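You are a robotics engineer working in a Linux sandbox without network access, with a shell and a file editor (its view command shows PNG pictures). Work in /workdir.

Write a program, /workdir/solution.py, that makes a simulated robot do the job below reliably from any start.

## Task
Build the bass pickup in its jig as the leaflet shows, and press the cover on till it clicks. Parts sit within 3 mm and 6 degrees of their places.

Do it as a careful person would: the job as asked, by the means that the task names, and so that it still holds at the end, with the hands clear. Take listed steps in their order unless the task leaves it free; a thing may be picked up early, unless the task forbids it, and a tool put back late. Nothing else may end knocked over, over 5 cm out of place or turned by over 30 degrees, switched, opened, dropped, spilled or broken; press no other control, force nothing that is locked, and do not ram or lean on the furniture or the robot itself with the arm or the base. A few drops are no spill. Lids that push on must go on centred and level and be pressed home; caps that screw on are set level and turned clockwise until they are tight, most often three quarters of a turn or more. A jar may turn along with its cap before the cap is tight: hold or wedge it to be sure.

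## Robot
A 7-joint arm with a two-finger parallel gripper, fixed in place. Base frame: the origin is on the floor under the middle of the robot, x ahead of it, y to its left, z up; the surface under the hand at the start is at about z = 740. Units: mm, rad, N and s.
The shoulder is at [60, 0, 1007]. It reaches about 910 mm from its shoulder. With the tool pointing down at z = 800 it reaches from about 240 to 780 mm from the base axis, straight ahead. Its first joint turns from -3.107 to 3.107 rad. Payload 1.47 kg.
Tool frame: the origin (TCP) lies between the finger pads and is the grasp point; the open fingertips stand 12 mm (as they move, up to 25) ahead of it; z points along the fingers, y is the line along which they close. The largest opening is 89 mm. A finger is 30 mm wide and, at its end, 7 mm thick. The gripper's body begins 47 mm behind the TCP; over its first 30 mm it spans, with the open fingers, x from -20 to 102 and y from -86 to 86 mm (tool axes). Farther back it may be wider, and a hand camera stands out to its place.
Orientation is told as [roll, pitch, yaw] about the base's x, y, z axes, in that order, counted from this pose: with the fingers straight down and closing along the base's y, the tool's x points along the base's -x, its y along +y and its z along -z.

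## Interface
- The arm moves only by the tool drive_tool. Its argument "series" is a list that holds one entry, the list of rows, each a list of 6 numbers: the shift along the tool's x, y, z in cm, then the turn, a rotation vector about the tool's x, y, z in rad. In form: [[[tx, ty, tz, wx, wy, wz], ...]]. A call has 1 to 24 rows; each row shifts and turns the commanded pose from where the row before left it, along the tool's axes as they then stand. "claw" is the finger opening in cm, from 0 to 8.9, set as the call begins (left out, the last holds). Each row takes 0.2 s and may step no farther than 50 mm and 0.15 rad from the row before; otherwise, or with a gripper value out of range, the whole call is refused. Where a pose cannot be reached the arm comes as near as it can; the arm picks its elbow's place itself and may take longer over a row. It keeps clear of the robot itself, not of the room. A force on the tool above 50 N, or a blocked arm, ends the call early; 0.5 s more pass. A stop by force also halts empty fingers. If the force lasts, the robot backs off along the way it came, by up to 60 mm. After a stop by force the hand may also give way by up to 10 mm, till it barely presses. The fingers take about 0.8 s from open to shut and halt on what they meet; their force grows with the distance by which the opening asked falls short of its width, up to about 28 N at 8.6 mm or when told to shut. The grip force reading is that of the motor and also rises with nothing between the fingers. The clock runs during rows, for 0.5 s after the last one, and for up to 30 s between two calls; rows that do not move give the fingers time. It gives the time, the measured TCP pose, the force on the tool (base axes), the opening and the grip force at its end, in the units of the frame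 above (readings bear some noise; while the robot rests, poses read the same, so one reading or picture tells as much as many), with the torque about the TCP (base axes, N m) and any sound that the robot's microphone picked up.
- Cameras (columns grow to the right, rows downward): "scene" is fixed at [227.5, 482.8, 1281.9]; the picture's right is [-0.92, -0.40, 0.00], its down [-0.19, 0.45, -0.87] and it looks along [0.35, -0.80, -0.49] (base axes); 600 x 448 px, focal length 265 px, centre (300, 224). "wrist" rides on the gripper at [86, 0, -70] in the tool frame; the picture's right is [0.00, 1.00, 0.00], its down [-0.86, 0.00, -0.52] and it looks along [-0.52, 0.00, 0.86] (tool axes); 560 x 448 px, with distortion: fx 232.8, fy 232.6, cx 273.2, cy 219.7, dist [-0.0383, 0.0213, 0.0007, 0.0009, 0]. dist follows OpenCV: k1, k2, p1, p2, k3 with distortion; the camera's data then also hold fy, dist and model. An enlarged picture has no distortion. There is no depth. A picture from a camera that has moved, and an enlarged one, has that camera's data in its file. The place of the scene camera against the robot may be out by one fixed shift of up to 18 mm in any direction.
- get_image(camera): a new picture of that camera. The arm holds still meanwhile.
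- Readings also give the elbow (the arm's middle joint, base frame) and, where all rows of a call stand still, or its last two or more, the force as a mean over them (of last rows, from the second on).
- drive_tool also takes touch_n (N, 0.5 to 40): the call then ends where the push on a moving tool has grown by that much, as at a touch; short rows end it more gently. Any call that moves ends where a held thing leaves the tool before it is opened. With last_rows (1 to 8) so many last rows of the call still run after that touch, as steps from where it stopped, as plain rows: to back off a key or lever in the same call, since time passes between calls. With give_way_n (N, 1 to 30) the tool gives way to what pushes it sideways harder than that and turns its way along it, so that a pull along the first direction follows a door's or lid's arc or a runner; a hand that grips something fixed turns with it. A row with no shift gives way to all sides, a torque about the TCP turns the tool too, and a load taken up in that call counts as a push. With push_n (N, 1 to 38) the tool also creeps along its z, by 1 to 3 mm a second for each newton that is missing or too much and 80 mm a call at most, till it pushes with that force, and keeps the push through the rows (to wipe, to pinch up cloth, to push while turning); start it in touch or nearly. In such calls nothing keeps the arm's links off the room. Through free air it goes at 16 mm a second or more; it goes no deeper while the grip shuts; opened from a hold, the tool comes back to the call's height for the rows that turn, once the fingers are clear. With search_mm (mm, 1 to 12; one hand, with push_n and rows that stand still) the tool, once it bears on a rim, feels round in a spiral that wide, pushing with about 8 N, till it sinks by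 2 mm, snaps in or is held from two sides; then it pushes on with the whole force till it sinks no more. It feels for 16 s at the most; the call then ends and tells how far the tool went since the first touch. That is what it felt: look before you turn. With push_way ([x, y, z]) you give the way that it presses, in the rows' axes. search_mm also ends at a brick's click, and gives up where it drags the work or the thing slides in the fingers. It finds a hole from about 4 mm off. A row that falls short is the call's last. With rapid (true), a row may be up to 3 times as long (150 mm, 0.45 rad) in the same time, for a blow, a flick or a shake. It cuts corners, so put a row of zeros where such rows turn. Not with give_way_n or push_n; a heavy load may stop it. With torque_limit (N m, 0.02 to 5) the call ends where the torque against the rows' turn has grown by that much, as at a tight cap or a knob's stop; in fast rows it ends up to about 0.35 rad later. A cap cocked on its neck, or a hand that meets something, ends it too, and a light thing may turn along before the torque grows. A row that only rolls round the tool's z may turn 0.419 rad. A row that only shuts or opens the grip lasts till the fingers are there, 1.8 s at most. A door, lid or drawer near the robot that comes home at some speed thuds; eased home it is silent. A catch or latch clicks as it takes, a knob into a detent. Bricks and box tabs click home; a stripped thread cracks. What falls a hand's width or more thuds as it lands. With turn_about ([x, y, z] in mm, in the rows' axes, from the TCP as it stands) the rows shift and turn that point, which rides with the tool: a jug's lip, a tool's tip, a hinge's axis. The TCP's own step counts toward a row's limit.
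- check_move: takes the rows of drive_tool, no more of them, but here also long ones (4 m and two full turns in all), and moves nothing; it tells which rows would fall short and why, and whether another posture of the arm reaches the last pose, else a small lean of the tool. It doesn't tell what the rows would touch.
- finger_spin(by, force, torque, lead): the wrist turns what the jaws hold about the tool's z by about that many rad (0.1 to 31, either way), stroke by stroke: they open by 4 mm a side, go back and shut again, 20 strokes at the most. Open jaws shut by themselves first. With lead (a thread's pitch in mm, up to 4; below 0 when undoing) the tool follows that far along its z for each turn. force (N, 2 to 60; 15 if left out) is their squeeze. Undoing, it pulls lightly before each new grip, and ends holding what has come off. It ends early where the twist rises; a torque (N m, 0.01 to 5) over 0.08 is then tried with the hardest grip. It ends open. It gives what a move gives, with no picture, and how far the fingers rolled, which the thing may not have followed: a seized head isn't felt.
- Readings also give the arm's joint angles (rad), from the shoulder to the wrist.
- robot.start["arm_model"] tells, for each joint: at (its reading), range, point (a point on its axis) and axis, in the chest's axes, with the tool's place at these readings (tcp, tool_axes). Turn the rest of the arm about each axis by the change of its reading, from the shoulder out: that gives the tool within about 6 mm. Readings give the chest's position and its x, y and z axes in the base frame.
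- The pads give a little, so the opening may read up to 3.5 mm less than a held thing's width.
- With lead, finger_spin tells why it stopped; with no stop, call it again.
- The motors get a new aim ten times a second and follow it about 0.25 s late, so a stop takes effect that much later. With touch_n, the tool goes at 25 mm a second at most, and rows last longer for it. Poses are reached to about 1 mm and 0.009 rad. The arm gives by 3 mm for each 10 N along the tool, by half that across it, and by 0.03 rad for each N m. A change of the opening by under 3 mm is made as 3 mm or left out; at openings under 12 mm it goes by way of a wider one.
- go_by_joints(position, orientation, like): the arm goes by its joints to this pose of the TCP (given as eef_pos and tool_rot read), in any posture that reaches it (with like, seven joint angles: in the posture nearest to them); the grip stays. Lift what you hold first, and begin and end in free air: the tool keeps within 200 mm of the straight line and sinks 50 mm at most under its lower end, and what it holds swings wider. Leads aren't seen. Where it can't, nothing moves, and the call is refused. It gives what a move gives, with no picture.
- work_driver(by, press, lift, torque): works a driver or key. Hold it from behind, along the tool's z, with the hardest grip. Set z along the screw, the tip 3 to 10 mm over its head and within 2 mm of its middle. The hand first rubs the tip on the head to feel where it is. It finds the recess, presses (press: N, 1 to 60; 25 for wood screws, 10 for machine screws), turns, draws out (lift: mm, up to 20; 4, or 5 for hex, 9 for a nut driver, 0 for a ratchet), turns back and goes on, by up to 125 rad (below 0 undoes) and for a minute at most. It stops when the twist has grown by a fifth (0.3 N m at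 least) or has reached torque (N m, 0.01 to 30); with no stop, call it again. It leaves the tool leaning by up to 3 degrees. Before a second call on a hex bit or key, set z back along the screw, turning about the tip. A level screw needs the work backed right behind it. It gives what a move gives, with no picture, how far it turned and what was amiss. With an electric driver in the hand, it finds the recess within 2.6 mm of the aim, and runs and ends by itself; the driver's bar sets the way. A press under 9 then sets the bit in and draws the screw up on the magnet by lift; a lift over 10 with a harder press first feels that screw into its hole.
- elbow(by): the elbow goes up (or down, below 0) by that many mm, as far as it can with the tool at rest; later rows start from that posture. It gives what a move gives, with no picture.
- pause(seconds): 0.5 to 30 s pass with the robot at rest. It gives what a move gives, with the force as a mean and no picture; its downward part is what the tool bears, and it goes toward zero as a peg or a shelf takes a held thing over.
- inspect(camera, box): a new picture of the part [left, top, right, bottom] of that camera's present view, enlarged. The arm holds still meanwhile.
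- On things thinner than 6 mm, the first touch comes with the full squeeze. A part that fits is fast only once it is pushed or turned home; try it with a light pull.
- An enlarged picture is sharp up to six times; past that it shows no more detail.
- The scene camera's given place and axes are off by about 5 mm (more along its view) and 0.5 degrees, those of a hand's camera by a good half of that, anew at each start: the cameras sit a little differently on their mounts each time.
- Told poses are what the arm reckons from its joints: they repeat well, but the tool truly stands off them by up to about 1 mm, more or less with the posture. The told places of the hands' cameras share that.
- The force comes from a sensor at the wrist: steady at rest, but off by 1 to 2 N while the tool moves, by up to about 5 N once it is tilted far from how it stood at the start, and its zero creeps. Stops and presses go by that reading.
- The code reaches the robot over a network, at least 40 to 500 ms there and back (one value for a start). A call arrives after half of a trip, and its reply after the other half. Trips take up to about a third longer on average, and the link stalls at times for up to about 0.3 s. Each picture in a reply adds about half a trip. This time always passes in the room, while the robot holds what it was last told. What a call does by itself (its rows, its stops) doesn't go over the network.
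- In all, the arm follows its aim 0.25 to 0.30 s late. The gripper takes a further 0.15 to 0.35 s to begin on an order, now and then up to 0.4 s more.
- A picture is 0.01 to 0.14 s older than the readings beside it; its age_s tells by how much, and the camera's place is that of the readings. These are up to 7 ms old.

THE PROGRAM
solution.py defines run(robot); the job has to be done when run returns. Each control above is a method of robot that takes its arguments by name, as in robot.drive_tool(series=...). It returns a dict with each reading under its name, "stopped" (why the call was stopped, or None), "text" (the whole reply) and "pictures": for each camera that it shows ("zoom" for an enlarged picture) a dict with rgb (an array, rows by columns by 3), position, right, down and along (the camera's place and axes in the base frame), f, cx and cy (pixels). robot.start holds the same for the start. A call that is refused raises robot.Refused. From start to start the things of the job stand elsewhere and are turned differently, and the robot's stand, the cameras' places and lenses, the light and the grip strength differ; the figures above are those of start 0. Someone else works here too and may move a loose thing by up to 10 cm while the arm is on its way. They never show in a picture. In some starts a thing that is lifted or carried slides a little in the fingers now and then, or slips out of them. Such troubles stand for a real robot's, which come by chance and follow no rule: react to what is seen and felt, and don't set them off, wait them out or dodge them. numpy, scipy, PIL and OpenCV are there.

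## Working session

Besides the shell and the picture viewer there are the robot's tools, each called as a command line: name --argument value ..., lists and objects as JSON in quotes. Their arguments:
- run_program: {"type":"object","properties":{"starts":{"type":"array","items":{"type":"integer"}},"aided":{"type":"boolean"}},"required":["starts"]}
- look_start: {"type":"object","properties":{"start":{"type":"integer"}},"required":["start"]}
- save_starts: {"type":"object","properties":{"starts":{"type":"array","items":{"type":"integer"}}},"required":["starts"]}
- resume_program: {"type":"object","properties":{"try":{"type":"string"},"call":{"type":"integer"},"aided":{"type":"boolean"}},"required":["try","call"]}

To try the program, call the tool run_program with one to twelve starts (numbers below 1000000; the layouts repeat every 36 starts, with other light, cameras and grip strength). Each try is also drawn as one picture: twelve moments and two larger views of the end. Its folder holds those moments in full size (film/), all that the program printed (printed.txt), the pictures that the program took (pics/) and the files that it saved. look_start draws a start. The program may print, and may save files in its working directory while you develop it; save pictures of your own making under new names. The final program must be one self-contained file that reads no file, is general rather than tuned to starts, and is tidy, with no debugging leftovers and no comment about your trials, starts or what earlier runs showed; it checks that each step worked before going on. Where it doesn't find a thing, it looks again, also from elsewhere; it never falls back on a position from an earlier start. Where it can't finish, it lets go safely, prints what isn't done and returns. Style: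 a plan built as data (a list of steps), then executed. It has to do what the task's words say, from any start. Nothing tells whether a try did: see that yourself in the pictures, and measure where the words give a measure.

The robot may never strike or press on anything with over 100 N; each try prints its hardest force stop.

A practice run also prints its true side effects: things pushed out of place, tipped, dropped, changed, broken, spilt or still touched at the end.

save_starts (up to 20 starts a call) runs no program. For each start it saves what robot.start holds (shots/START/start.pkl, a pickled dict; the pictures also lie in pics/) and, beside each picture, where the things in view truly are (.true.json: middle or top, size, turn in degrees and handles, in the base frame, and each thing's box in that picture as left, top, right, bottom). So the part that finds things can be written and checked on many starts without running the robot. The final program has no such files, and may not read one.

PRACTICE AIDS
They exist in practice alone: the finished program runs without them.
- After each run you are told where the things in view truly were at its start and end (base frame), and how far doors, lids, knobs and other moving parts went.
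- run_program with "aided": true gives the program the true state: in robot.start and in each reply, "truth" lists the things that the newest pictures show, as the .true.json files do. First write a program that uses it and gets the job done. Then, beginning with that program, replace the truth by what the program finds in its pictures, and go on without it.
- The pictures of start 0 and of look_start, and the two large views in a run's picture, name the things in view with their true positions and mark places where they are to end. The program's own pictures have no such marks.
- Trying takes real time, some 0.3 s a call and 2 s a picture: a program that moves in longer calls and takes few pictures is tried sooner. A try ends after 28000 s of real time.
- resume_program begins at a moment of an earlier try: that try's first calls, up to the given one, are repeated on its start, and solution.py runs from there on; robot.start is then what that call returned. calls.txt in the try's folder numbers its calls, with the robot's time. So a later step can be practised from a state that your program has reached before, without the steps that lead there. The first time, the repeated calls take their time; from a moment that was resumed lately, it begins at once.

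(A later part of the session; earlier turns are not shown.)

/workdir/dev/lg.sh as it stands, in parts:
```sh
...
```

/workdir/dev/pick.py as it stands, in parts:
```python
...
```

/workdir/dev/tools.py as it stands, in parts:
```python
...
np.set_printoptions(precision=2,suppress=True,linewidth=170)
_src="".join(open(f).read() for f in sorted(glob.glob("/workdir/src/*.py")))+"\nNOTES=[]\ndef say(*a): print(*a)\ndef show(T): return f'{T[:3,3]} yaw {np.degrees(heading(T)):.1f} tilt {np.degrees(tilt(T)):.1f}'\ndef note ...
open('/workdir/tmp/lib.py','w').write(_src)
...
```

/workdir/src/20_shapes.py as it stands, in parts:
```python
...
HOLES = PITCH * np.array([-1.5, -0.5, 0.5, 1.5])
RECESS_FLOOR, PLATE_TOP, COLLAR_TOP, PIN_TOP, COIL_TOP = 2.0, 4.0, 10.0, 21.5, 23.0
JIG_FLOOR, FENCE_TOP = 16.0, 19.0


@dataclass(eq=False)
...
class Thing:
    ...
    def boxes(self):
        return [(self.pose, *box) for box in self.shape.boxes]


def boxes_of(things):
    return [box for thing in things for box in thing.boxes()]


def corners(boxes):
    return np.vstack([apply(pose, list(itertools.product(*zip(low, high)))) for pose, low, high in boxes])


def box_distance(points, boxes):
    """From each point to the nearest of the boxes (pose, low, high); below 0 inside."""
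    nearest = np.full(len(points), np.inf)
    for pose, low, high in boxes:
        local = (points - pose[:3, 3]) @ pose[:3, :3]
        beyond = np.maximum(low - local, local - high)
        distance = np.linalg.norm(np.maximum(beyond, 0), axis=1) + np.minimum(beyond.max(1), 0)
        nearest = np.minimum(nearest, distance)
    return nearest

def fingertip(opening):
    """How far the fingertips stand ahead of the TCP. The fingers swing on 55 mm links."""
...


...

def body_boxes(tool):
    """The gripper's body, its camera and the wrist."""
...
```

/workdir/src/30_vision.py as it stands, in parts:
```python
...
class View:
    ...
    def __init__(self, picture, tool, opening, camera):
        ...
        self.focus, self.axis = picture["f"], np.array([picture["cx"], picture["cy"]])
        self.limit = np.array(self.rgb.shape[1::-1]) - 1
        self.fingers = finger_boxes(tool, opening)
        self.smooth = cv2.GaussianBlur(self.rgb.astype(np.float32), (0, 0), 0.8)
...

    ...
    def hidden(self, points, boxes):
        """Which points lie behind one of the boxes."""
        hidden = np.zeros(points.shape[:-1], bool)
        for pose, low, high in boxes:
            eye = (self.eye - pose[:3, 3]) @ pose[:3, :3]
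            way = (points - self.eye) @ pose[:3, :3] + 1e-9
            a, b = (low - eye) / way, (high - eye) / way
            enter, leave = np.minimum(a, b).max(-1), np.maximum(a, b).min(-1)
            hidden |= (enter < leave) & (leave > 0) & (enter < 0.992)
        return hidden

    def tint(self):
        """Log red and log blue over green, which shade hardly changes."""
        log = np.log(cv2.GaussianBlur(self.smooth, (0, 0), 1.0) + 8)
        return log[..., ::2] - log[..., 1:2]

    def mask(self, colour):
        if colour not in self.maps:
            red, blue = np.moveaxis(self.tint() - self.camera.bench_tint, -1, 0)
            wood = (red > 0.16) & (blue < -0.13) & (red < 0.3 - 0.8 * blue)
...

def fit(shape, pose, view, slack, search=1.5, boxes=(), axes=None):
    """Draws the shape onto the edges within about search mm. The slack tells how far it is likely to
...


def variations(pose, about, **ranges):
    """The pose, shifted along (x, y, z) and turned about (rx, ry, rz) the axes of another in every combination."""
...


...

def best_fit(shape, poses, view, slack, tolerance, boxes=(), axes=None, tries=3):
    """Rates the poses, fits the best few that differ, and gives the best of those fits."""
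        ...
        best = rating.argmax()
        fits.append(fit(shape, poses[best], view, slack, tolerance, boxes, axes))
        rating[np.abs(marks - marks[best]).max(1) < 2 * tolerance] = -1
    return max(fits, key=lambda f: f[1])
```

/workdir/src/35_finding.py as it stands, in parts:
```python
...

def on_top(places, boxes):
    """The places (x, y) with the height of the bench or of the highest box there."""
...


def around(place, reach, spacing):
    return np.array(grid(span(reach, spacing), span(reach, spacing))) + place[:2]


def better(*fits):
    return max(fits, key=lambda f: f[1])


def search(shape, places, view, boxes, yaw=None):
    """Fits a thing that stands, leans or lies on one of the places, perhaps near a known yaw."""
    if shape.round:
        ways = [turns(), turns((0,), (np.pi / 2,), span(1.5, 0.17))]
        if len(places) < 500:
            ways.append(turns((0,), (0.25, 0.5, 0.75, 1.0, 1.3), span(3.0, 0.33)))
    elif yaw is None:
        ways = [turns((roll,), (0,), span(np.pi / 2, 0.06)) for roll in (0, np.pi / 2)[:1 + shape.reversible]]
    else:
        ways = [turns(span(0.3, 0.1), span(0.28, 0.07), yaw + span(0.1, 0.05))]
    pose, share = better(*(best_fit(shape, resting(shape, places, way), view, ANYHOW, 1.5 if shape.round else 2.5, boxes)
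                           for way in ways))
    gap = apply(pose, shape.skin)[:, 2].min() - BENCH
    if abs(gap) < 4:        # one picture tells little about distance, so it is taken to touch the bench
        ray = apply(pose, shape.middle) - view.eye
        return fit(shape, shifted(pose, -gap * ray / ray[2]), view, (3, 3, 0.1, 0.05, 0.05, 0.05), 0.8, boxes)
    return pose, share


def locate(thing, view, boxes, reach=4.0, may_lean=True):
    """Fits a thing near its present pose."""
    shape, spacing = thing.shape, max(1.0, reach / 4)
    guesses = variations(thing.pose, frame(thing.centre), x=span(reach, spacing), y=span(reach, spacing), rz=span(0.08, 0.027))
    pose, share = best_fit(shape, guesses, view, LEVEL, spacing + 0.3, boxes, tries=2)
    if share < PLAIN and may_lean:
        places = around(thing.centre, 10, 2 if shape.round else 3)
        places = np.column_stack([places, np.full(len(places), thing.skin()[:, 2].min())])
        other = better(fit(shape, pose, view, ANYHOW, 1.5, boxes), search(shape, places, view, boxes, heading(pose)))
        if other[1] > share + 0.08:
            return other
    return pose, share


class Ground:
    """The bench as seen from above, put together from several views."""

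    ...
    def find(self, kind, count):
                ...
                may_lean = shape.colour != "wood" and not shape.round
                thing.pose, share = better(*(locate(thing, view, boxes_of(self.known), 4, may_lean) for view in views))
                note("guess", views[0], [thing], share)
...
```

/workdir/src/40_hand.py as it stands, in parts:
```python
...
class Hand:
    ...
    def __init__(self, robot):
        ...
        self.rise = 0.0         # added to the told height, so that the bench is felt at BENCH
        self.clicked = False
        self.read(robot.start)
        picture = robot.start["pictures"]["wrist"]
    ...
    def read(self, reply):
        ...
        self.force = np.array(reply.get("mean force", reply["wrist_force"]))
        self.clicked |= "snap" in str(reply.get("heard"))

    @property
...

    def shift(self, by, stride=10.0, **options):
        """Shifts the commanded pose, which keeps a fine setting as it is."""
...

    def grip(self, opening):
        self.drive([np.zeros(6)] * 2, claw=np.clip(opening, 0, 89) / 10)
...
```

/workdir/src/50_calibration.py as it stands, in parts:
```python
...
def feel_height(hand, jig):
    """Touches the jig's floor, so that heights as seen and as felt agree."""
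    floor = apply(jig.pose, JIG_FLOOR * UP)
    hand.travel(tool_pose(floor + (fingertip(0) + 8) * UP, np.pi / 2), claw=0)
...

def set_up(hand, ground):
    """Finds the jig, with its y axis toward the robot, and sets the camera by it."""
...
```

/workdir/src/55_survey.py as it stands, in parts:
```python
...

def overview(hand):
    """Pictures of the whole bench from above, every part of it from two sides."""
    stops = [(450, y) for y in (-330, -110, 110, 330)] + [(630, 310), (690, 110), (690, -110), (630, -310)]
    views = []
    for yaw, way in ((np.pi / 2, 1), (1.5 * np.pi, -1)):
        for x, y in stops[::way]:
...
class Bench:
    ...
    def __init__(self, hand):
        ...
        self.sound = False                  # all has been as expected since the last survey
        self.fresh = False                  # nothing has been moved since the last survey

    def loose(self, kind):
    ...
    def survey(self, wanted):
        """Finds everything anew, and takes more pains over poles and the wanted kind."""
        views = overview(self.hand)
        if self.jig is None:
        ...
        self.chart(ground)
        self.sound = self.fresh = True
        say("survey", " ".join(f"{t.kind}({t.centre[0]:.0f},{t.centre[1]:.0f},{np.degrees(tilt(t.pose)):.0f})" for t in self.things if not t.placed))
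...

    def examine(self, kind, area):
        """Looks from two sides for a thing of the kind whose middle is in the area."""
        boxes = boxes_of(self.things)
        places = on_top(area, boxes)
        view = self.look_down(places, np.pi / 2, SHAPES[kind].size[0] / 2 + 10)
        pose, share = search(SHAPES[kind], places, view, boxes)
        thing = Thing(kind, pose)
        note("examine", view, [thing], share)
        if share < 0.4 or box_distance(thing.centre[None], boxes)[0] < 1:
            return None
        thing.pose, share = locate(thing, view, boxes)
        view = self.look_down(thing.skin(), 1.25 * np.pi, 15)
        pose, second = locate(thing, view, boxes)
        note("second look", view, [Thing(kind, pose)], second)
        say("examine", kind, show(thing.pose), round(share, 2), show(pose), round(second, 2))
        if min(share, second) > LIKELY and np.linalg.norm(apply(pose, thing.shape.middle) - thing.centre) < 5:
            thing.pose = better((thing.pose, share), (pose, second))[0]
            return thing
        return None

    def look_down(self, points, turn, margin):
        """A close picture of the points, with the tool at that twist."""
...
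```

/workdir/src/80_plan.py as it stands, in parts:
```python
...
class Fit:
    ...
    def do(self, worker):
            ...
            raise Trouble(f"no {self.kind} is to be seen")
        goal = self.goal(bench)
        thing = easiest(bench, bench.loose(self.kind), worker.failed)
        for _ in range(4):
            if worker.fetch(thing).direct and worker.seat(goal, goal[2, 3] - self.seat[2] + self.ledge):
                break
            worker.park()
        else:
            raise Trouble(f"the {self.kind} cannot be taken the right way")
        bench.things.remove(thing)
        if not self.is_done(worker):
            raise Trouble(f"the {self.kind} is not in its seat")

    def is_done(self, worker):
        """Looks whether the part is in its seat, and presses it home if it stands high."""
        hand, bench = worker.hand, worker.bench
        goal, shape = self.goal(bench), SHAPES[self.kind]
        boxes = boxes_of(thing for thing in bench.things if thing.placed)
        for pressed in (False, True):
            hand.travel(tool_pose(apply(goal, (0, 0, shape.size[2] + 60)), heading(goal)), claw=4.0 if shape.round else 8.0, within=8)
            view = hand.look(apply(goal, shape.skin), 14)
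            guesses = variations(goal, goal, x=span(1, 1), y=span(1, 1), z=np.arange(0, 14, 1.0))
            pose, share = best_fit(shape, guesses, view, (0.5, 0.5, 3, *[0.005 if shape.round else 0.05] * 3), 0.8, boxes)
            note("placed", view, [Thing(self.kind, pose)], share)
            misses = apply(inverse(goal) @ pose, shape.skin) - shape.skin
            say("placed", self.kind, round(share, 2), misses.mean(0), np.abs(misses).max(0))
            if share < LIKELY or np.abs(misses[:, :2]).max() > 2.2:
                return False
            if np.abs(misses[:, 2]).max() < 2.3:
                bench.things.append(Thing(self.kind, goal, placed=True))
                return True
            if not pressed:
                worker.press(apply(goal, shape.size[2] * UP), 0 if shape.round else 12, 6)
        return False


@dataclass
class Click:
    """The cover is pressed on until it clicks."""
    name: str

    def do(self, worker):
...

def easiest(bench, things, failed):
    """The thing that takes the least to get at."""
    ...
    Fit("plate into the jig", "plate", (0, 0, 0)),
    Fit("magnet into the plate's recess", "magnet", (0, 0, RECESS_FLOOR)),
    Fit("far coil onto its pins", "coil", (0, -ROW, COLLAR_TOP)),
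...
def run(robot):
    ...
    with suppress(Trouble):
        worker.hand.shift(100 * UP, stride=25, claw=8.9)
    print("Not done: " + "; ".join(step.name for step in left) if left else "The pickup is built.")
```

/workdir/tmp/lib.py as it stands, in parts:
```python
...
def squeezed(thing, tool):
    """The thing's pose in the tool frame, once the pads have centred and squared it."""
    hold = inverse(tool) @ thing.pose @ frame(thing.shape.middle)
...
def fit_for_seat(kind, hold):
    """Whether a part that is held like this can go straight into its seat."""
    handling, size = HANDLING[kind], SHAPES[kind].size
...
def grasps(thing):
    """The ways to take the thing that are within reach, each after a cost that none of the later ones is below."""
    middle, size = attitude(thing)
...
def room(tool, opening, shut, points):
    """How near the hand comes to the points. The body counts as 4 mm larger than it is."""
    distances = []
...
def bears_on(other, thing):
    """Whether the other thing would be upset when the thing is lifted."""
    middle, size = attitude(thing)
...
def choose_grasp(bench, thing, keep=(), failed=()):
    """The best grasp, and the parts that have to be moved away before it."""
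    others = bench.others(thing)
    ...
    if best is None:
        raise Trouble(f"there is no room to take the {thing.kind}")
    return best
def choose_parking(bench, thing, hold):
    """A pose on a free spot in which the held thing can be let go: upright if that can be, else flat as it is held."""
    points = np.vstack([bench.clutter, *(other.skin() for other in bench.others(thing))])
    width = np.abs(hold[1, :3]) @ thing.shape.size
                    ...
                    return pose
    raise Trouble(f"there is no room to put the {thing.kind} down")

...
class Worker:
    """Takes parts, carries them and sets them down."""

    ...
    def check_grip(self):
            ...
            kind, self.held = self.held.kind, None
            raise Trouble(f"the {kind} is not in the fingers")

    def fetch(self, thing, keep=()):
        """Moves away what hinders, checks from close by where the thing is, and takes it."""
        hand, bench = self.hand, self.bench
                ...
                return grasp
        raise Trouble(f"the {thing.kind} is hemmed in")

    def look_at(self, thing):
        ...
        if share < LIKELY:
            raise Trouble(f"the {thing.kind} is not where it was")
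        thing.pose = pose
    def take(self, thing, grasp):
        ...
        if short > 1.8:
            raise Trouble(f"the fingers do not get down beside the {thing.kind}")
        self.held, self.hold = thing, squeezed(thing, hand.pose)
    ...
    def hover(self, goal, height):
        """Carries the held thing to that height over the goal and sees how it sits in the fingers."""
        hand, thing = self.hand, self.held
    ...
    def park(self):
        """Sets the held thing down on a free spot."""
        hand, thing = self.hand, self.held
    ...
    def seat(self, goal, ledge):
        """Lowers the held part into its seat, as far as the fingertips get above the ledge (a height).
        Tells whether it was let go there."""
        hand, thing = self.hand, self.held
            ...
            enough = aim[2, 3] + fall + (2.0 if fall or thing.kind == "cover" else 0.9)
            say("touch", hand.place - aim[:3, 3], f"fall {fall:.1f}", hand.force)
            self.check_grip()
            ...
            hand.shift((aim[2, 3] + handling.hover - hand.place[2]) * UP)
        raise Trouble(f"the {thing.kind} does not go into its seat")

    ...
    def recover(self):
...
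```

View /workdir/tmp/a.png

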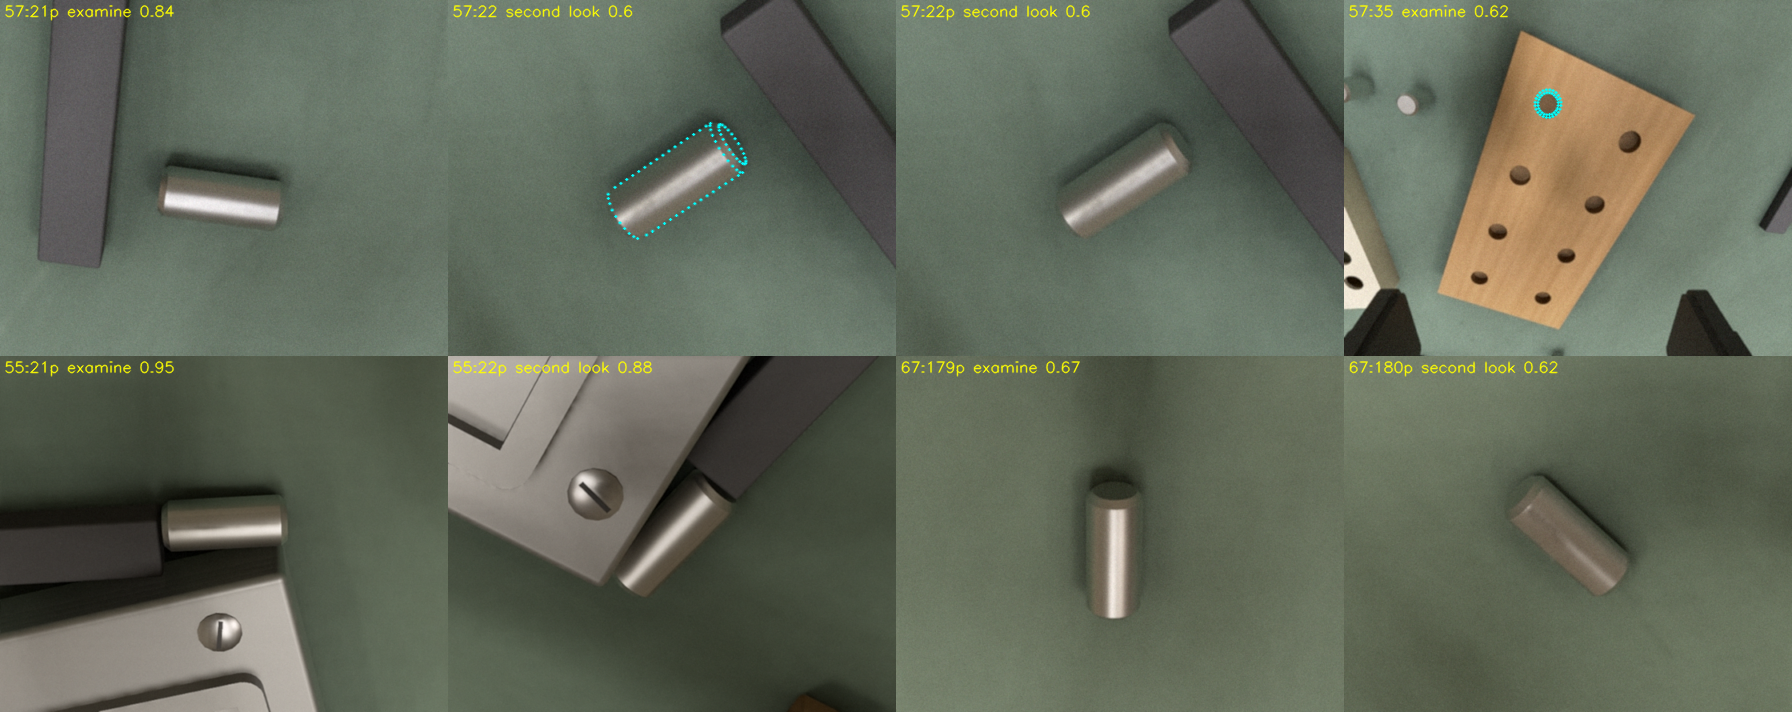

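```bash
cd /workdir && dev/lg.sh 016 67 148 168 190 | grep '^\['; python dev/pick.py 016 1.0 3 67:62,63,64; grep '^\[' runs/016_start69/log.txt | grep -v miss | sed -n '8,22p' | cut -c1-170
```

```text
[148 p61] look magnet [ 546.  -245.8  740. ] yaw 168.2 tilt 0.0 0.73 moved [ 0.2 -0.3 -0. ]
[150 p61] down cost 0.2 lean 0 twist 3.4 open 22 [ 0.1  0.1 -0.8] [-0.3  0.1  0.1]
[151 p61] grip 12.0 [-0.1  0.3 -0. ]
[154 p62] hover magnet 0.62 slid [ 0.  -0.1  0.1] [0.3 0.4 3.7]
[156 p62] touch [ 0.1 -0.1  1. ] fall 0.0 [-0.1  0.4 -0.3]
[157 p62] EVENT None stopped in row 2: it sank and bears again, or is held from two sides; the commanded pose i [646.4, 50.0, 785.4]
[157 p62] search [-0.7 -0.1  0.7] [-2.2  0.4  7.3]
[161 p63] placed magnet 0.8 [-1.4  0.   4.6] [1.5 0.1 5.3]
[164 p63] press 6 -1.16 [-1.6  0.4  5.2] False
[167 p64] placed magnet 0.94 [ 0.3  0.1 -0.4] [0.3 0.4 0.6]
[57 p22] park plate [ 440. -260.  740.] yaw 55.6 tilt 0.0 [-0.4 -0.4  1.1] [0.  0.  0.7]
[61 p23] look plate [ 439.3 -260.8  741.1] yaw 55.9 tilt 0.2 0.91 moved [-0.7 -0.8  1.1]
[63 p23] down cost 0.0 lean 0 twist 1.6 open 61 [ 0.   0.4 -2. ] [-0.9 -0.1  1.3]
[64 p23] grip 54.0 [-0.1  0.2  3.8]
[67 p24] hover plate 0.83 slid [-0.3  0.   2. ] [ 2.5 -0.1 -1.4]
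[69 p24] touch [-0.2 -0.   3.8] fall 0.0 [-0.4  0.3  0.6]
[70 p24] EVENT None stopped in row 2: it sank and bears again, or is held from two sides; the commanded pose i [646.9, -100.0, 778.5]
[70 p24] search [0.2 0.1 0.8] [-2.1 -0.7  7.6]
[74 p25] placed plate 0.85 [ 0.2 -0.1  0.5] [0.4 0.6 0.6]
[76 p26] look magnet [ 776.7 -118.5  740. ] yaw 156.0 tilt 0.0 0.92 moved [-0.6  0.7 -0. ]
[78 p26] down cost 0.8 lean 4 twist 2.9 open 22 [-0.6 -0.   0.6] [-0.5  0.3  0. ]
[79 p26] grip 12.2 [-0.4  0.3  0.1]
[82 p27] hover magnet 0.56 slid [0.8 0.1 0.4] [-0.6 17.8 -0.7]
[84 p27] touch [-0.2 -0.4  3.5] fall 0.0 [-0.3  0.3  0.2]
[84 p27] TROUBLE magnet into the plate's recess the magnet is not in the fingers
```

View /workdir/tmp/a.png

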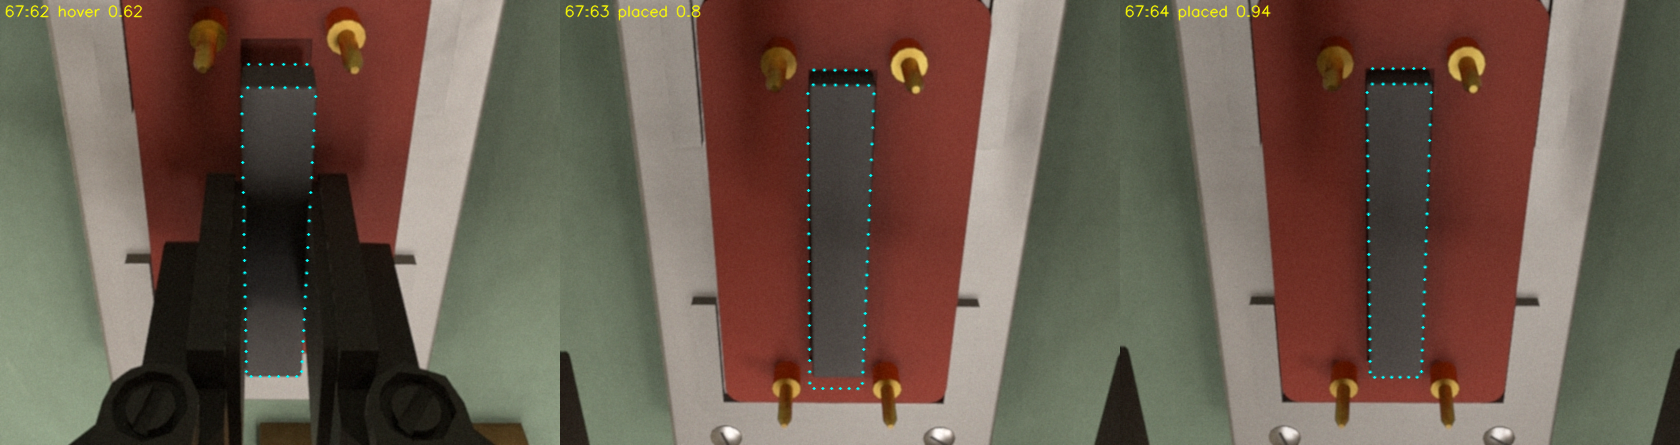

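```bash
cd /workdir && rm -rf old/src_b && cp -r src old/src_b && python - <<'EOF'
import sys; sys.path.insert(0,'dev')
from sub import sub
# ---------------- shapes
f='src/20_shapes.py'
sub(f,'''RECESS_FLOOR, PLATE_TOP,''','''PIN_WIDTH = 3.2
RECESS_FLOOR, PLATE_TOP,''')
sub(f,'''        return [(self.pose, *box) for box in self.shape.boxes]
''','''        return [(self.pose, *box) for box in self.shape.boxes]

    def attitude(self):
        """The pose of its middle with the axes renamed so that z is nearest to upright, and its size along them."""
        axes, size = self.pose[:3, :3], np.array(self.shape.size)
        if self.shape.round and tilt(self.pose) > 1.1:
            side = unit(np.cross(UP, axes[:, 2]))
            axes, size = np.column_stack([axes[:, 2], side, np.cross(axes[:, 2], side)]), size[::-1]
        elif not self.shape.round and abs(axes[2, 1]) > abs(axes[2, 2]):
            axes, size = axes[:, (0, 2, 1)] * (1, -1, 1), size[[0, 2, 1]]
        pose = frame(self.centre)
        pose[:3, :3] = axes if axes[2, 2] > 0 else axes * (1, -1, -1)
        return pose, size

    def levelled(self):
        """The same thing, turned about its middle onto its nearest side."""
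        turn = turn_between(self.attitude()[0][:3, 2], UP)
        return Thing(self.kind, frame(self.centre, turn) @ frame(-self.centre) @ self.pose)
''')
sub(f,'''    return np.vstack([apply(pose, list(itertools.product(*zip(low, high)))) for pose, low, high in boxes])
''','''    return np.vstack([apply(pose, np.where(CORNERS, high, low)) for pose, low, high in boxes])
''')
sub(f,'''JIG_FLOOR, FENCE_TOP = 16.0, 19.0
''','''JIG_FLOOR, FENCE_TOP = 16.0, 19.0
CORNERS = np.array(list(itertools.product((False, True), repeat=3)))
''')
sub(f,'''def fingertip(opening):''','''def on_top(places, boxes, below=np.inf):
    """The places (x, y) with the height of the bench or of the highest box there that ends below that height."""
    heights = np.full(len(places), BENCH)
    for box in boxes:
        top = corners([box])[:, 2].max()
        if top < below:
            under = box_distance(np.column_stack([places, np.full(len(places), top - 1.5)]), [box]) < -1
            heights[under] = np.maximum(heights[under], top)
    return np.column_stack([places, heights])


def fingertip(opening):''')
sub(f,'''def body_boxes(tool):''','''def lowest(boxes):
    return corners(boxes)[:, 2].min()


def body_boxes(tool):''')

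# ---------------- vision
f='src/30_vision.py'
sub(f,'''        self.limit = np.array(self.rgb.shape[1::-1]) - 1
''','''        self.limit = np.array(self.rgb.shape[1::-1]) - 1
''')
sub(f,'''        hidden = np.zeros(points.shape[:-1], bool)
        for pose, low, high in boxes:
            eye = (self.eye - pose[:3, 3]) @ pose[:3, :3]
            way = (points - self.eye) @ pose[:3, :3] + 1e-9
            a, b = (low - eye) / way, (high - eye) / way
            enter, leave = np.minimum(a, b).max(-1), np.maximum(a, b).min(-1)
            hidden |= (enter < leave) & (leave > 0) & (enter < 0.992)
        return hidden
''','''        hidden = np.zeros(points.shape[:-1], bool)
        u, v = np.moveaxis(self.project(points), -1, 0).copy()
        for (pose, low, high), (left, top), (right, bottom) in self.in_sight(boxes):
            near = (u > left) & (u < right) & (v > top) & (v < bottom)
            eye = (self.eye - pose[:3, 3]) @ pose[:3, :3]
            way = pose[:3, :3].T @ (points[near] - self.eye).T + 1e-9
            a, b = (low - eye)[:, None] / way, (high - eye)[:, None] / way
            enter, leave = np.minimum(a, b).max(0), np.maximum(a, b).min(0)
            hidden[near] |= (enter < leave) & (leave > 0) & (enter < 0.992)
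        return hidden

    def in_sight(self, boxes):
        """The boxes that show in the picture, each with its least and greatest pixel."""
        pixels = self.project(corners(boxes)).reshape(-1, 8, 2) if boxes else ()
        return [(box, ends.min(0), ends.max(0)) for box, ends in zip(boxes, pixels)
                if (ends.max(0) > 0).all() and (ends.min(0) < self.limit).all()]
''')
s=open(f).read()
a=s.index('def fit(shape, pose, view, slack'); b=s.index('def variations(')
s=s[:a]+'''def pulls(shape, pose, view, spread, boxes, axes):
    """For each point of the outline that shows: how it moves across itself as the shape shifts along and turns about
    the axes, how far off its edge lies, what weight that has, and whether the edge counts as found."""
    points, pixels, normals, shown = (a[0] for a in view.outline(shape, pose[None]))
    shown &= ~view.hidden(points, boxes)
    if not shown.any():
        return np.empty((0, 9))
    points, pixels, normals = points[shown], pixels[shown], normals[shown]
    centre = apply(pose, shape.middle)
    scale = view.scale(centre)
    width = max(1.2, spread * scale)
    ways, plain = view.nearest_edges(pixels, normals, width)
    by_shift = np.column_stack([((view.project(points + 0.01 * a) - pixels) * normals).sum(1) * 100 for a in axes.T])
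    weights = plain / (1 + (1.5 * ways / width) ** 2) ** 2 / width
    found = np.clip(3 * plain - 0.5, 0, 1) * np.exp(-0.5 * (ways / max(1.0, 0.2 * scale)) ** 2)
    return np.column_stack([by_shift, np.cross((points - centre) @ axes, by_shift), ways, weights, found])


def fit(shape, pose, views, slack, search=1.5, boxes=(), axes=None):
    """Draws the shape onto the edges within about search mm. The slack tells how far it is likely to
    shift along and turn about the axes. Gives the pose and the share of the outline that was found."""
    axes = np.eye(3) if axes is None else axes[:3, :3]
    stiffness = np.diag(1 / np.square(slack))
    start, centre, change = pose, apply(pose, shape.middle), np.zeros(6)
    screens = {view: [box for box, _, _ in view.in_sight([*view.fingers, *boxes])] for view in views}
    for spread in search * 0.65 ** np.arange(9):
        rows = np.vstack([pulls(shape, pose, view, spread, screens[view], axes) for view in views])
        if len(rows) < 8:
            return start, 0.0
        slopes, (ways, weights, found) = rows[:, :6], rows[:, 6:].T
        change += np.linalg.solve(stiffness + slopes.T @ (slopes * weights[:, None]),
                                  slopes.T @ (ways * weights) - stiffness @ change)
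        pose = frame(centre + axes @ change[:3], axes @ change[3:]) @ frame(-centre) @ start
    return pose, found.sum() / max(len(found), 0.25 * len(shape.edges) * len(views))


'''+s[b:]
s=s.replace("fits.append(fit(shape, poses[best], view, slack","fits.append(fit(shape, poses[best], [view], slack")
s=s.replace("    return max(fits, key=lambda f: f[1])","    return better(*fits)")
s=s.replace('''def best_fit(''','''def better(*fits):
    return max(fits, key=lambda f: f[1])


def best_fit(''')
open(f,'w').write(s)

# ---------------- finding
f='src/35_finding.py'
s=open(f).read()
a=s.index('def on_top('); b=s.index('class Ground')
s=s[:a]+'''def around(place, reach, spacing):
    return np.array(grid(span(reach, spacing), span(reach, spacing))) + place[:2]


def gap_under(thing, boxes):
    skin = thing.skin()
    return (skin - on_top(skin[:, :2], boxes, thing.centre[2]))[:, 2].min()


def can_rest(thing, boxes):
    """Whether the thing is neither in the air nor inside something. A pole that leans needs something to lean on."""
    nearest = box_distance(thing.skin(), boxes).min()
    propped = not thing.shape.round or tilt(thing.attitude()[0]) < 0.1 or nearest < 2
    return propped and nearest > -3.5 and min(nearest, abs(thing.skin()[:, 2].min() - BENCH)) < (3 if thing.shape.round else 12)


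def settle(thing, views, boxes):
    """Pictures tell little about distance and slight tilts, so a thing that nearly rests or is nearly level is taken to be so."""
    level = tilt(thing.attitude()[0]) < 0.07
    thing = thing.levelled() if level else thing
    gap, ray = gap_under(thing, boxes), thing.centre - views[0].eye
    if abs(gap) < 6:
        thing = Thing(thing.kind, shifted(thing.pose, -gap * ray / ray[2]))
    pose, share = fit(thing.shape, thing.pose, views, LEVEL if level else (3, 3, 0.3, 0.03, 0.03, 0.05), 0.8, boxes)
    return pose, share * can_rest(Thing(thing.kind, pose), boxes)


def search(kind, places, view, boxes, yaw=None):
    """Fits a thing that stands, leans or lies on one of the places, perhaps near a known yaw."""
    shape = SHAPES[kind]
    if shape.round:
        ways = [turns(), turns((0,), (np.pi / 2,), span(1.5, 0.17))]
        if len(places) < 500:
            ways.append(turns((0,), (0.25, 0.5, 0.75, 1.0, 1.3), span(3.0, 0.33)))
    elif yaw is None:
        ways = [turns((roll,), (0,), span(np.pi / 2, 0.06)) for roll in (0, np.pi / 2)[:1 + shape.reversible]]
    else:
        ways = [turns(span(0.3, 0.1), span(0.28, 0.07), yaw + span(0.1, 0.05))]
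    fits = [best_fit(shape, resting(shape, places, way), view, ANYHOW, 1.5 if shape.round else 2.5, boxes) for way in ways]
    return better(*(settle(Thing(kind, pose), [view], boxes) for pose, _ in fits))


def locate(thing, view, boxes, may_lean=True):
    """Fits a thing near its present pose: level, unless a leaning one fits clearly better."""
    shape, level = thing.shape, thing.levelled()
    guesses = variations(shifted(level.pose, -gap_under(level, boxes) * UP), frame(thing.centre),
                         x=span(4, 1), y=span(4, 1), rz=span(0.08, 0.027))
    pose, share = best_fit(shape, guesses, view, LEVEL, 1.3, boxes, tries=2)
    if share < PLAIN and may_lean:
        places = around(thing.centre, 10, 2 if shape.round else 3)
        places = np.column_stack([places, np.full(len(places), thing.skin()[:, 2].min())])
        as_it_was = Thing(thing.kind, fit(shape, thing.pose, [view], ANYHOW, 2.5, boxes)[0])
        other = better(settle(as_it_was, [view], boxes), search(thing.kind, places, view, boxes, heading(pose)))
        if other[1] > share + 0.08:
            return other
    return pose, share


'''+s[b:]
s=s.replace("locate(thing, view, boxes_of(self.known), 4, may_lean)","locate(thing, view, boxes_of(self.known), may_lean)")
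open(f,'w').write(s)

# ---------------- hand
f='src/40_hand.py'
sub(f,'''        self.clicked = False
''','''        self.latched = False    # a snap has been heard, and no pop since
''')
sub(f,'''        self.clicked |= "snap" in str(reply.get("heard"))
''','''        heard = str(reply.get("heard"))
        self.latched = (self.latched or "snap" in heard) and "pop" not in heard
''')
sub(f,'''    def shift(self, by,''','''    def unwind(self, goal):
        """Goes high above the bench to the goal, into the posture with the elbow up and the upper arm unrolled."""
        self.lift(max(0, goal[2, 3] - self.place[2]))
        posture = [bearing(goal[:3, 3]), 0.3, 0, 1.8, 0, 1.2, np.pi - twist(goal)]
        angles = Rotation.from_matrix((goal @ FINGERS_DOWN)[:3, :3]).as_euler("xyz")
        with suppress(self.robot.Refused):
            self.read(self.robot.go_by_joints(position=goal[:3, 3].tolist(), orientation=angles.tolist(), like=posture))

    def lift(self, height):
        """Goes straight up, as far as the arm can."""
        top = self.place[2] + height
        for _ in range(2):
            if top - self.place[2] > 3:
                self.shift((top - self.place[2]) * UP, stride=10 + height / 8)

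    def shift(self, by,''')
sub(f,'''    def grip(self, opening):''','''    def press(self, place, yaw, opening, force):
        """Presses on that place with the fingertips, and tells how much higher it feels after that."""
        aim = tool_pose(place + fingertip(opening) * UP, yaw)
        self.travel(shifted(aim, 16 * UP), claw=opening / 10)
        touched = self.touch(aim[:3, 3] - 8 * UP - self.place)
        first = self.place[2] - aim[2, 3]
        if touched and force:
            self.drive([np.zeros(6)] * 6, push_n=force)
            say("push", force, round(self.place[2] - aim[2, 3], 2), self.force, self.latched)
            self.shift((4 + 0.3 * force) * UP)
            self.touch(aim[:3, 3] - 8 * UP - self.place)
        higher = self.place[2] - aim[2, 3]
        say("press", round(first, 2), round(higher, 2), self.force, (self.place - aim[:3, 3])[:2])
        self.lift(16)
        return higher

    def grip(self, opening):''')

f='src/50_calibration.py'
s=open(f).read()
a=s.index('    floor = apply(jig.pose, JIG_FLOOR'); b=s.index('def set_up(')
s=s[:a]+'''    higher = hand.press(apply(jig.pose, JIG_FLOOR * UP), np.pi / 2, 0, 0)
    if abs(higher) > 6:
        raise Trouble("the jig is not as high as it looks")
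    hand.rise -= higher
    hand.camera.mount = shifted(hand.camera.mount, -higher * UP)
    say("rise", hand.rise)
    hand.shift(30 * UP)


'''+s[b:]
open(f,'w').write(s)

# ---------------- survey
f='src/55_survey.py'
sub(f,'''def overview(hand):
    """Pictures of the whole bench from above, every part of it from two sides."""
    stops = [(450, y) for y in (-330, -110, 110, 330)] + [(630, 310), (690, 110), (690, -110), (630, -310)]
    views = []
''','''def overview(hand, aside):
    """Pictures of the whole bench from above, every part of it from two sides. The stops lie that far aside."""
    stops = [(450, y) for y in (-330, -110, 110, 330)] + [(630, 310), (690, 110), (690, -110), (630, -310)]
    stops = np.add(stops, (0, aside))
    hand.unwind(tool_pose((*stops[0], BENCH + 260), np.pi / 2))
    views = []
''')
sub(f,'''        self.fresh = False                  # nothing has been moved since the last survey
''','''        self.asides = itertools.cycle((0, 35, -35))     # each survey looks from other places
''')
sub(f,"views = overview(self.hand)","views = overview(self.hand, next(self.asides))")
sub(f,"self.sound = self.fresh = True","self.sound = True")
s=open(f).read()
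a=s.index('    def examine('); b=s.index('    def look_down(')
s=s[:a]+'''    def examine(self, kind, area):
        """Looks for a thing of the kind whose middle is in the area. One pose has to fit from three sides."""
        shape, boxes = SHAPES[kind], boxes_of(self.things)
        places = on_top(area, boxes)
        views = [self.look_down(places, np.pi / 2, shape.size[0] / 2 + 10)]
        pose, share = search(kind, places, views[0], boxes)
        thing = Thing(kind, pose)
        note("examine", views[0], [thing], share, self.things)
        if share < 0.4:
            return None
        views += [self.look_down(thing.skin(), turn, 15) for turn in (np.pi, 1.5 * np.pi)]
        poses = [pose, *(locate(thing, view, boxes)[0] for view in views[1:])]
        fits = [Thing(kind, fit(shape, pose, views, ANYHOW, 2.0, boxes)[0]) for pose in poses]
        first = share
        thing.pose, share = better(*(settle(fitted, views, boxes) for fitted in fits))
        for view in views[1:]: note("second look", view, [thing], share)
        say("examine", kind, round(first, 2), show(thing.pose), round(share, 2))
        return thing if share > LIKELY - 0.1 else None

'''+s[b:]
open(f,'w').write(s)
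EOF
cat > src/60_grasps.py <<'EOF'


# ---------------------------------------------------------------- choosing a grasp

@dataclass
class Handling:
    depth: float        # how far the fingertips reach down the part's sides
    spare: float        # how much wider than the part the fingers open
    offset: float       # how far off its middle ...
    pitch: float        # ... and how slanted it may be held when it goes into its seat
    hover: float        # height over the seat for the last look
    presses: tuple      # where along the seated part the fingertips press and feel its height ...
    opening: float      # ... and with what opening


HANDLING = {
    "plate": Handling(5.5, 7, 3.5, 0.04, 12, (-12, 12), 20),
    "magnet": Handling(5.0, 10, 19, 0.3, 12, (-18, 18), 0),
    "coil": Handling(7.0, 10, 23, 0.3, 16, (-25, 25), 0),
    "pole": Handling(9.5, 10, 3.5, 0.16, 25, (8,), 0),
    "cover": Handling(12.0, 10, 25, 0.3, 28, (0,), 38),
}
STEEP = 1.13            # the slant at which a lying pole is taken, so that it can be stood up


@dataclass
class Grasp:
    tool: np.ndarray
    way: np.ndarray     # the direction in which the tool comes in
    opening: float
    width: float
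    to_floor: bool      # the fingertips go on until they touch what the thing lies on
    direct: bool = False    # the part can go straight into its seat
    cost: float = 0.0


def squeezed(thing, tool):
    """The thing's pose in the tool frame, once the pads have centred and squared it."""
    hold = inverse(tool) @ thing.pose @ frame(thing.shape.middle)
    axes, closing = hold[:3, :3], np.array([0.0, 1.0, 0.0])
    if thing.shape.round and abs(axes[1, 2]) < 0.7:
        along = unit(axes[:, 2] * (1, 0, 1))
        axes = np.column_stack([np.cross(closing, along), closing, along])
    across = axes[:, np.abs(axes[1]).argmax()]
    axes = frame(turn=turn_between(across * np.sign(across[1]), closing))[:3, :3] @ axes
    hold[:3, :3] = max((axes * flip for flip in thing.shape.flips), key=lambda a: np.diag(a) @ (-0.1, 0.1, -1))
    hold[1, 3] = 0
    return hold @ frame(-thing.shape.middle)


def fit_for_seat(kind, hold):
    """Whether a part that is held like this can go straight into its seat."""
    handling, size = HANDLING[kind], SHAPES[kind].size
    tips = apply(inverse(hold), (0, 0, fingertip(size[1])))
    return (abs(hold[1, 1]) > 0.95 and -hold[2, 2] > np.cos(handling.pitch) and abs(tips[0]) < handling.offset
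            and size[2] - tips[2] < handling.depth + (0.0 if kind == "plate" else 3.0))


def handles(thing):
    """What the fingers may take of the thing: the pose of its middle, its size, and the depths to take it at.
    A plate can be taken by a pair of pins, and by its thin edges only where it lies flat."""
    middle, size = thing.attitude()
    depth = HANDLING[thing.kind].depth
    body = [(middle, size, (depth, 0.6 * depth) if depth > 6 else (depth,))]
    if thing.kind != "plate":
        return body
    size = np.array([PIN_WIDTH, 2 * ROW + PIN_WIDTH, PIN_TOP - COLLAR_TOP])
    pins = [(thing.pose @ frame((x, 0, PIN_TOP - size[2] / 2)), size, (size[2] - 1.5,)) for x in (-PIN, PIN)]
    return pins + body * int(tilt(middle) < 0.05)


def grip_choices(thing):
    """Ways to set the fingers on the thing: cost, the handle seen along the fingers' width, its size, offset, depth, pitch, roll."""
    choices = []
    for middle, size, depths in handles(thing):
        standing, lying = thing.shape.round and size[2] > size[0], thing.shape.round and size[2] < size[0]
        rolls = span(0.35 if size[2] > 12 and not thing.shape.round else 0.0, 0.07)
        for spin in np.arange(0, 2 * np.pi, np.pi / (12 if standing else 2)):
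            handle = middle @ frame(turn=spin * UP), size if abs(np.cos(spin)) > 0.5 else size[[1, 0, 2]]
            length, width, height = handle[1]
            if 6 < width < 80:
                offsets = span(12, 3) if length < 15 else span(length / 2 + 3, 6)
                for offset, depth, pitch, roll in itertools.product(offsets, depths, span(0.35, 0.07), rolls):
                    cost = abs(offset) / np.clip(length / 2, 5, 20) + 5 * abs(pitch) + 10 * abs(roll) + lying + 2 * (depth < depths[0])
                    choices.append((cost, *handle, offset, depth + abs(roll) * width / 2, pitch, roll))
            if lying and length > width:
                choices.append((0.0, *handle, length / 2 - 7, height, STEEP, 0.0))
    return sorted(choices, key=lambda choice: choice[0])


def grasps(thing, floor):
    """The ways to take the thing that are within reach, each after a cost that none of the later ones is below."""
    for base, handle, (length, width, height), offset, depth, pitch, roll in grip_choices(thing):
        side = np.sign(pitch) * (length > 15)       # slanted fingers take a long thing with their lower corner
        lead = 9 * side * (pitch < STEEP)
        tool = (handle @ frame((offset + lead, 0, height / 2 - depth), (roll, pitch, 0))
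                @ FINGERS_DOWN @ frame((15 * side, 0, -fingertip(width))))
        if not in_reach(tool) or not in_reach(shifted(tool, (TRAVEL - tool[2, 3]) * UP)) or lowest(body_boxes(tool)) < BENCH + 8:
            continue
        for spare in (HANDLING[thing.kind].spare, 5):
            tips = apply(tool, [(x, y * ((width + spare) / 2 + 7), fingertip(width)) for x, y in grid((-15, 15), (-1, 1))])
            too_deep = floor - tips[:, 2].min()
            bite = depth - max(0, too_deep) - abs(roll) * width / 2
            if bite > 3.2:
                grasp = Grasp(shifted(tool, max(0, too_deep) * UP), -handle[:3, 2], width + spare, width, too_deep > -0.5)
                grasp.direct = abs(roll) < 0.2 and fit_for_seat(thing.kind, squeezed(thing, grasp.tool))
                grasp.cost = (base + 0.1 * abs(twist(tool) - np.pi / 2) + 0.5 * (spare == 5) + 3 * (not grasp.direct)
                              + max(0, min(5, height) - bite))
                yield base, grasp


def room(tool, opening, shut, points):
    """How near the hand comes to the points. The body counts as 4 mm larger than it is."""
    distances = []
    for boxes, margin in ((finger_boxes(tool, opening, shut), 0), (body_boxes(tool), 4)):
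        ends = corners(boxes)
        near = points[((points > ends.min(0) - 12) & (points < ends.max(0) + 12)).all(1)]
        distances.append(box_distance(near, boxes).min() - margin if len(near) else 8.0)
    return min(distances)


def bears_on(other, thing):
    """Whether the other thing would be upset when the thing is lifted."""
    middle, size = thing.attitude()
    if other.shape.round:
        over = (middle, -size / 2 - 1.5, size / 2 + (1.5, 1.5, 30))
    else:
        over = (middle, size / 2 * (-1, -1, 1) + (1, 1, -1.5), size / 2 + (-1, -1, 30))
    return other.centre[2] > thing.centre[2] + 1 and box_distance(other.skin(), [over]).min() < 0


def alike(a, b):
    move = inverse(a) @ b
    return np.linalg.norm(move[:3, 3]) < 4 and np.linalg.norm(turn_of(move)) < 0.06


def choose_grasp(bench, thing, keep=(), failed=()):
    """The best grasp, and the parts that have to be moved away before it."""
    others = bench.others(thing)
    movable = [other for other in others if other.kind in HANDLING and not other.placed and other not in keep]
    fixed = np.vstack([bench.clutter, *(other.skin() for other in others if other not in movable)])
    fixed = fixed[np.linalg.norm(fixed - thing.centre, axis=1) < 130 + 2 * (fixed[:, 2] - BENCH)]
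    skins = {other: other.skin() for other in movable if np.linalg.norm(other.centre - thing.centre) < 160}
    on_it = {other for other in skins if bears_on(other, thing)}
    floor = max(thing.skin()[:, 2].min(), on_top(thing.centre[None, :2], boxes_of(others), thing.centre[2] - 1)[0, 2])
    best, least = None, np.inf
    for base, grasp in grasps(thing, floor):
        if base + 4 * len(on_it) >= least:
            break
        hand = shifted(grasp.tool, -1.5 * grasp.way), grasp.opening, grasp.width
        if grasp.cost >= least or (free := room(*hand, fixed)) < 0.7:
            continue
        rooms = {other: room(*hand, skin) for other, skin in skins.items()}
        in_way = on_it | {other for other in rooms if rooms[other] < 1.2}
        free = min([free, *(rooms[other] for other in rooms if other not in in_way)])
        cost = grasp.cost + 4 * len(in_way) + 0.4 * max(0, 5 - free) + 2 * sum(alike(grasp.tool, tool) for tool in failed)
        if cost < least:
            best, least = (grasp, [other for other in skins if other in in_way]), cost
    if best is None:
        raise Trouble(f"there is no room to take the {thing.kind}")
    return best


def choose_parking(bench, thing, hold, width):
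    """A pose on a free spot in which the held thing can be let go:
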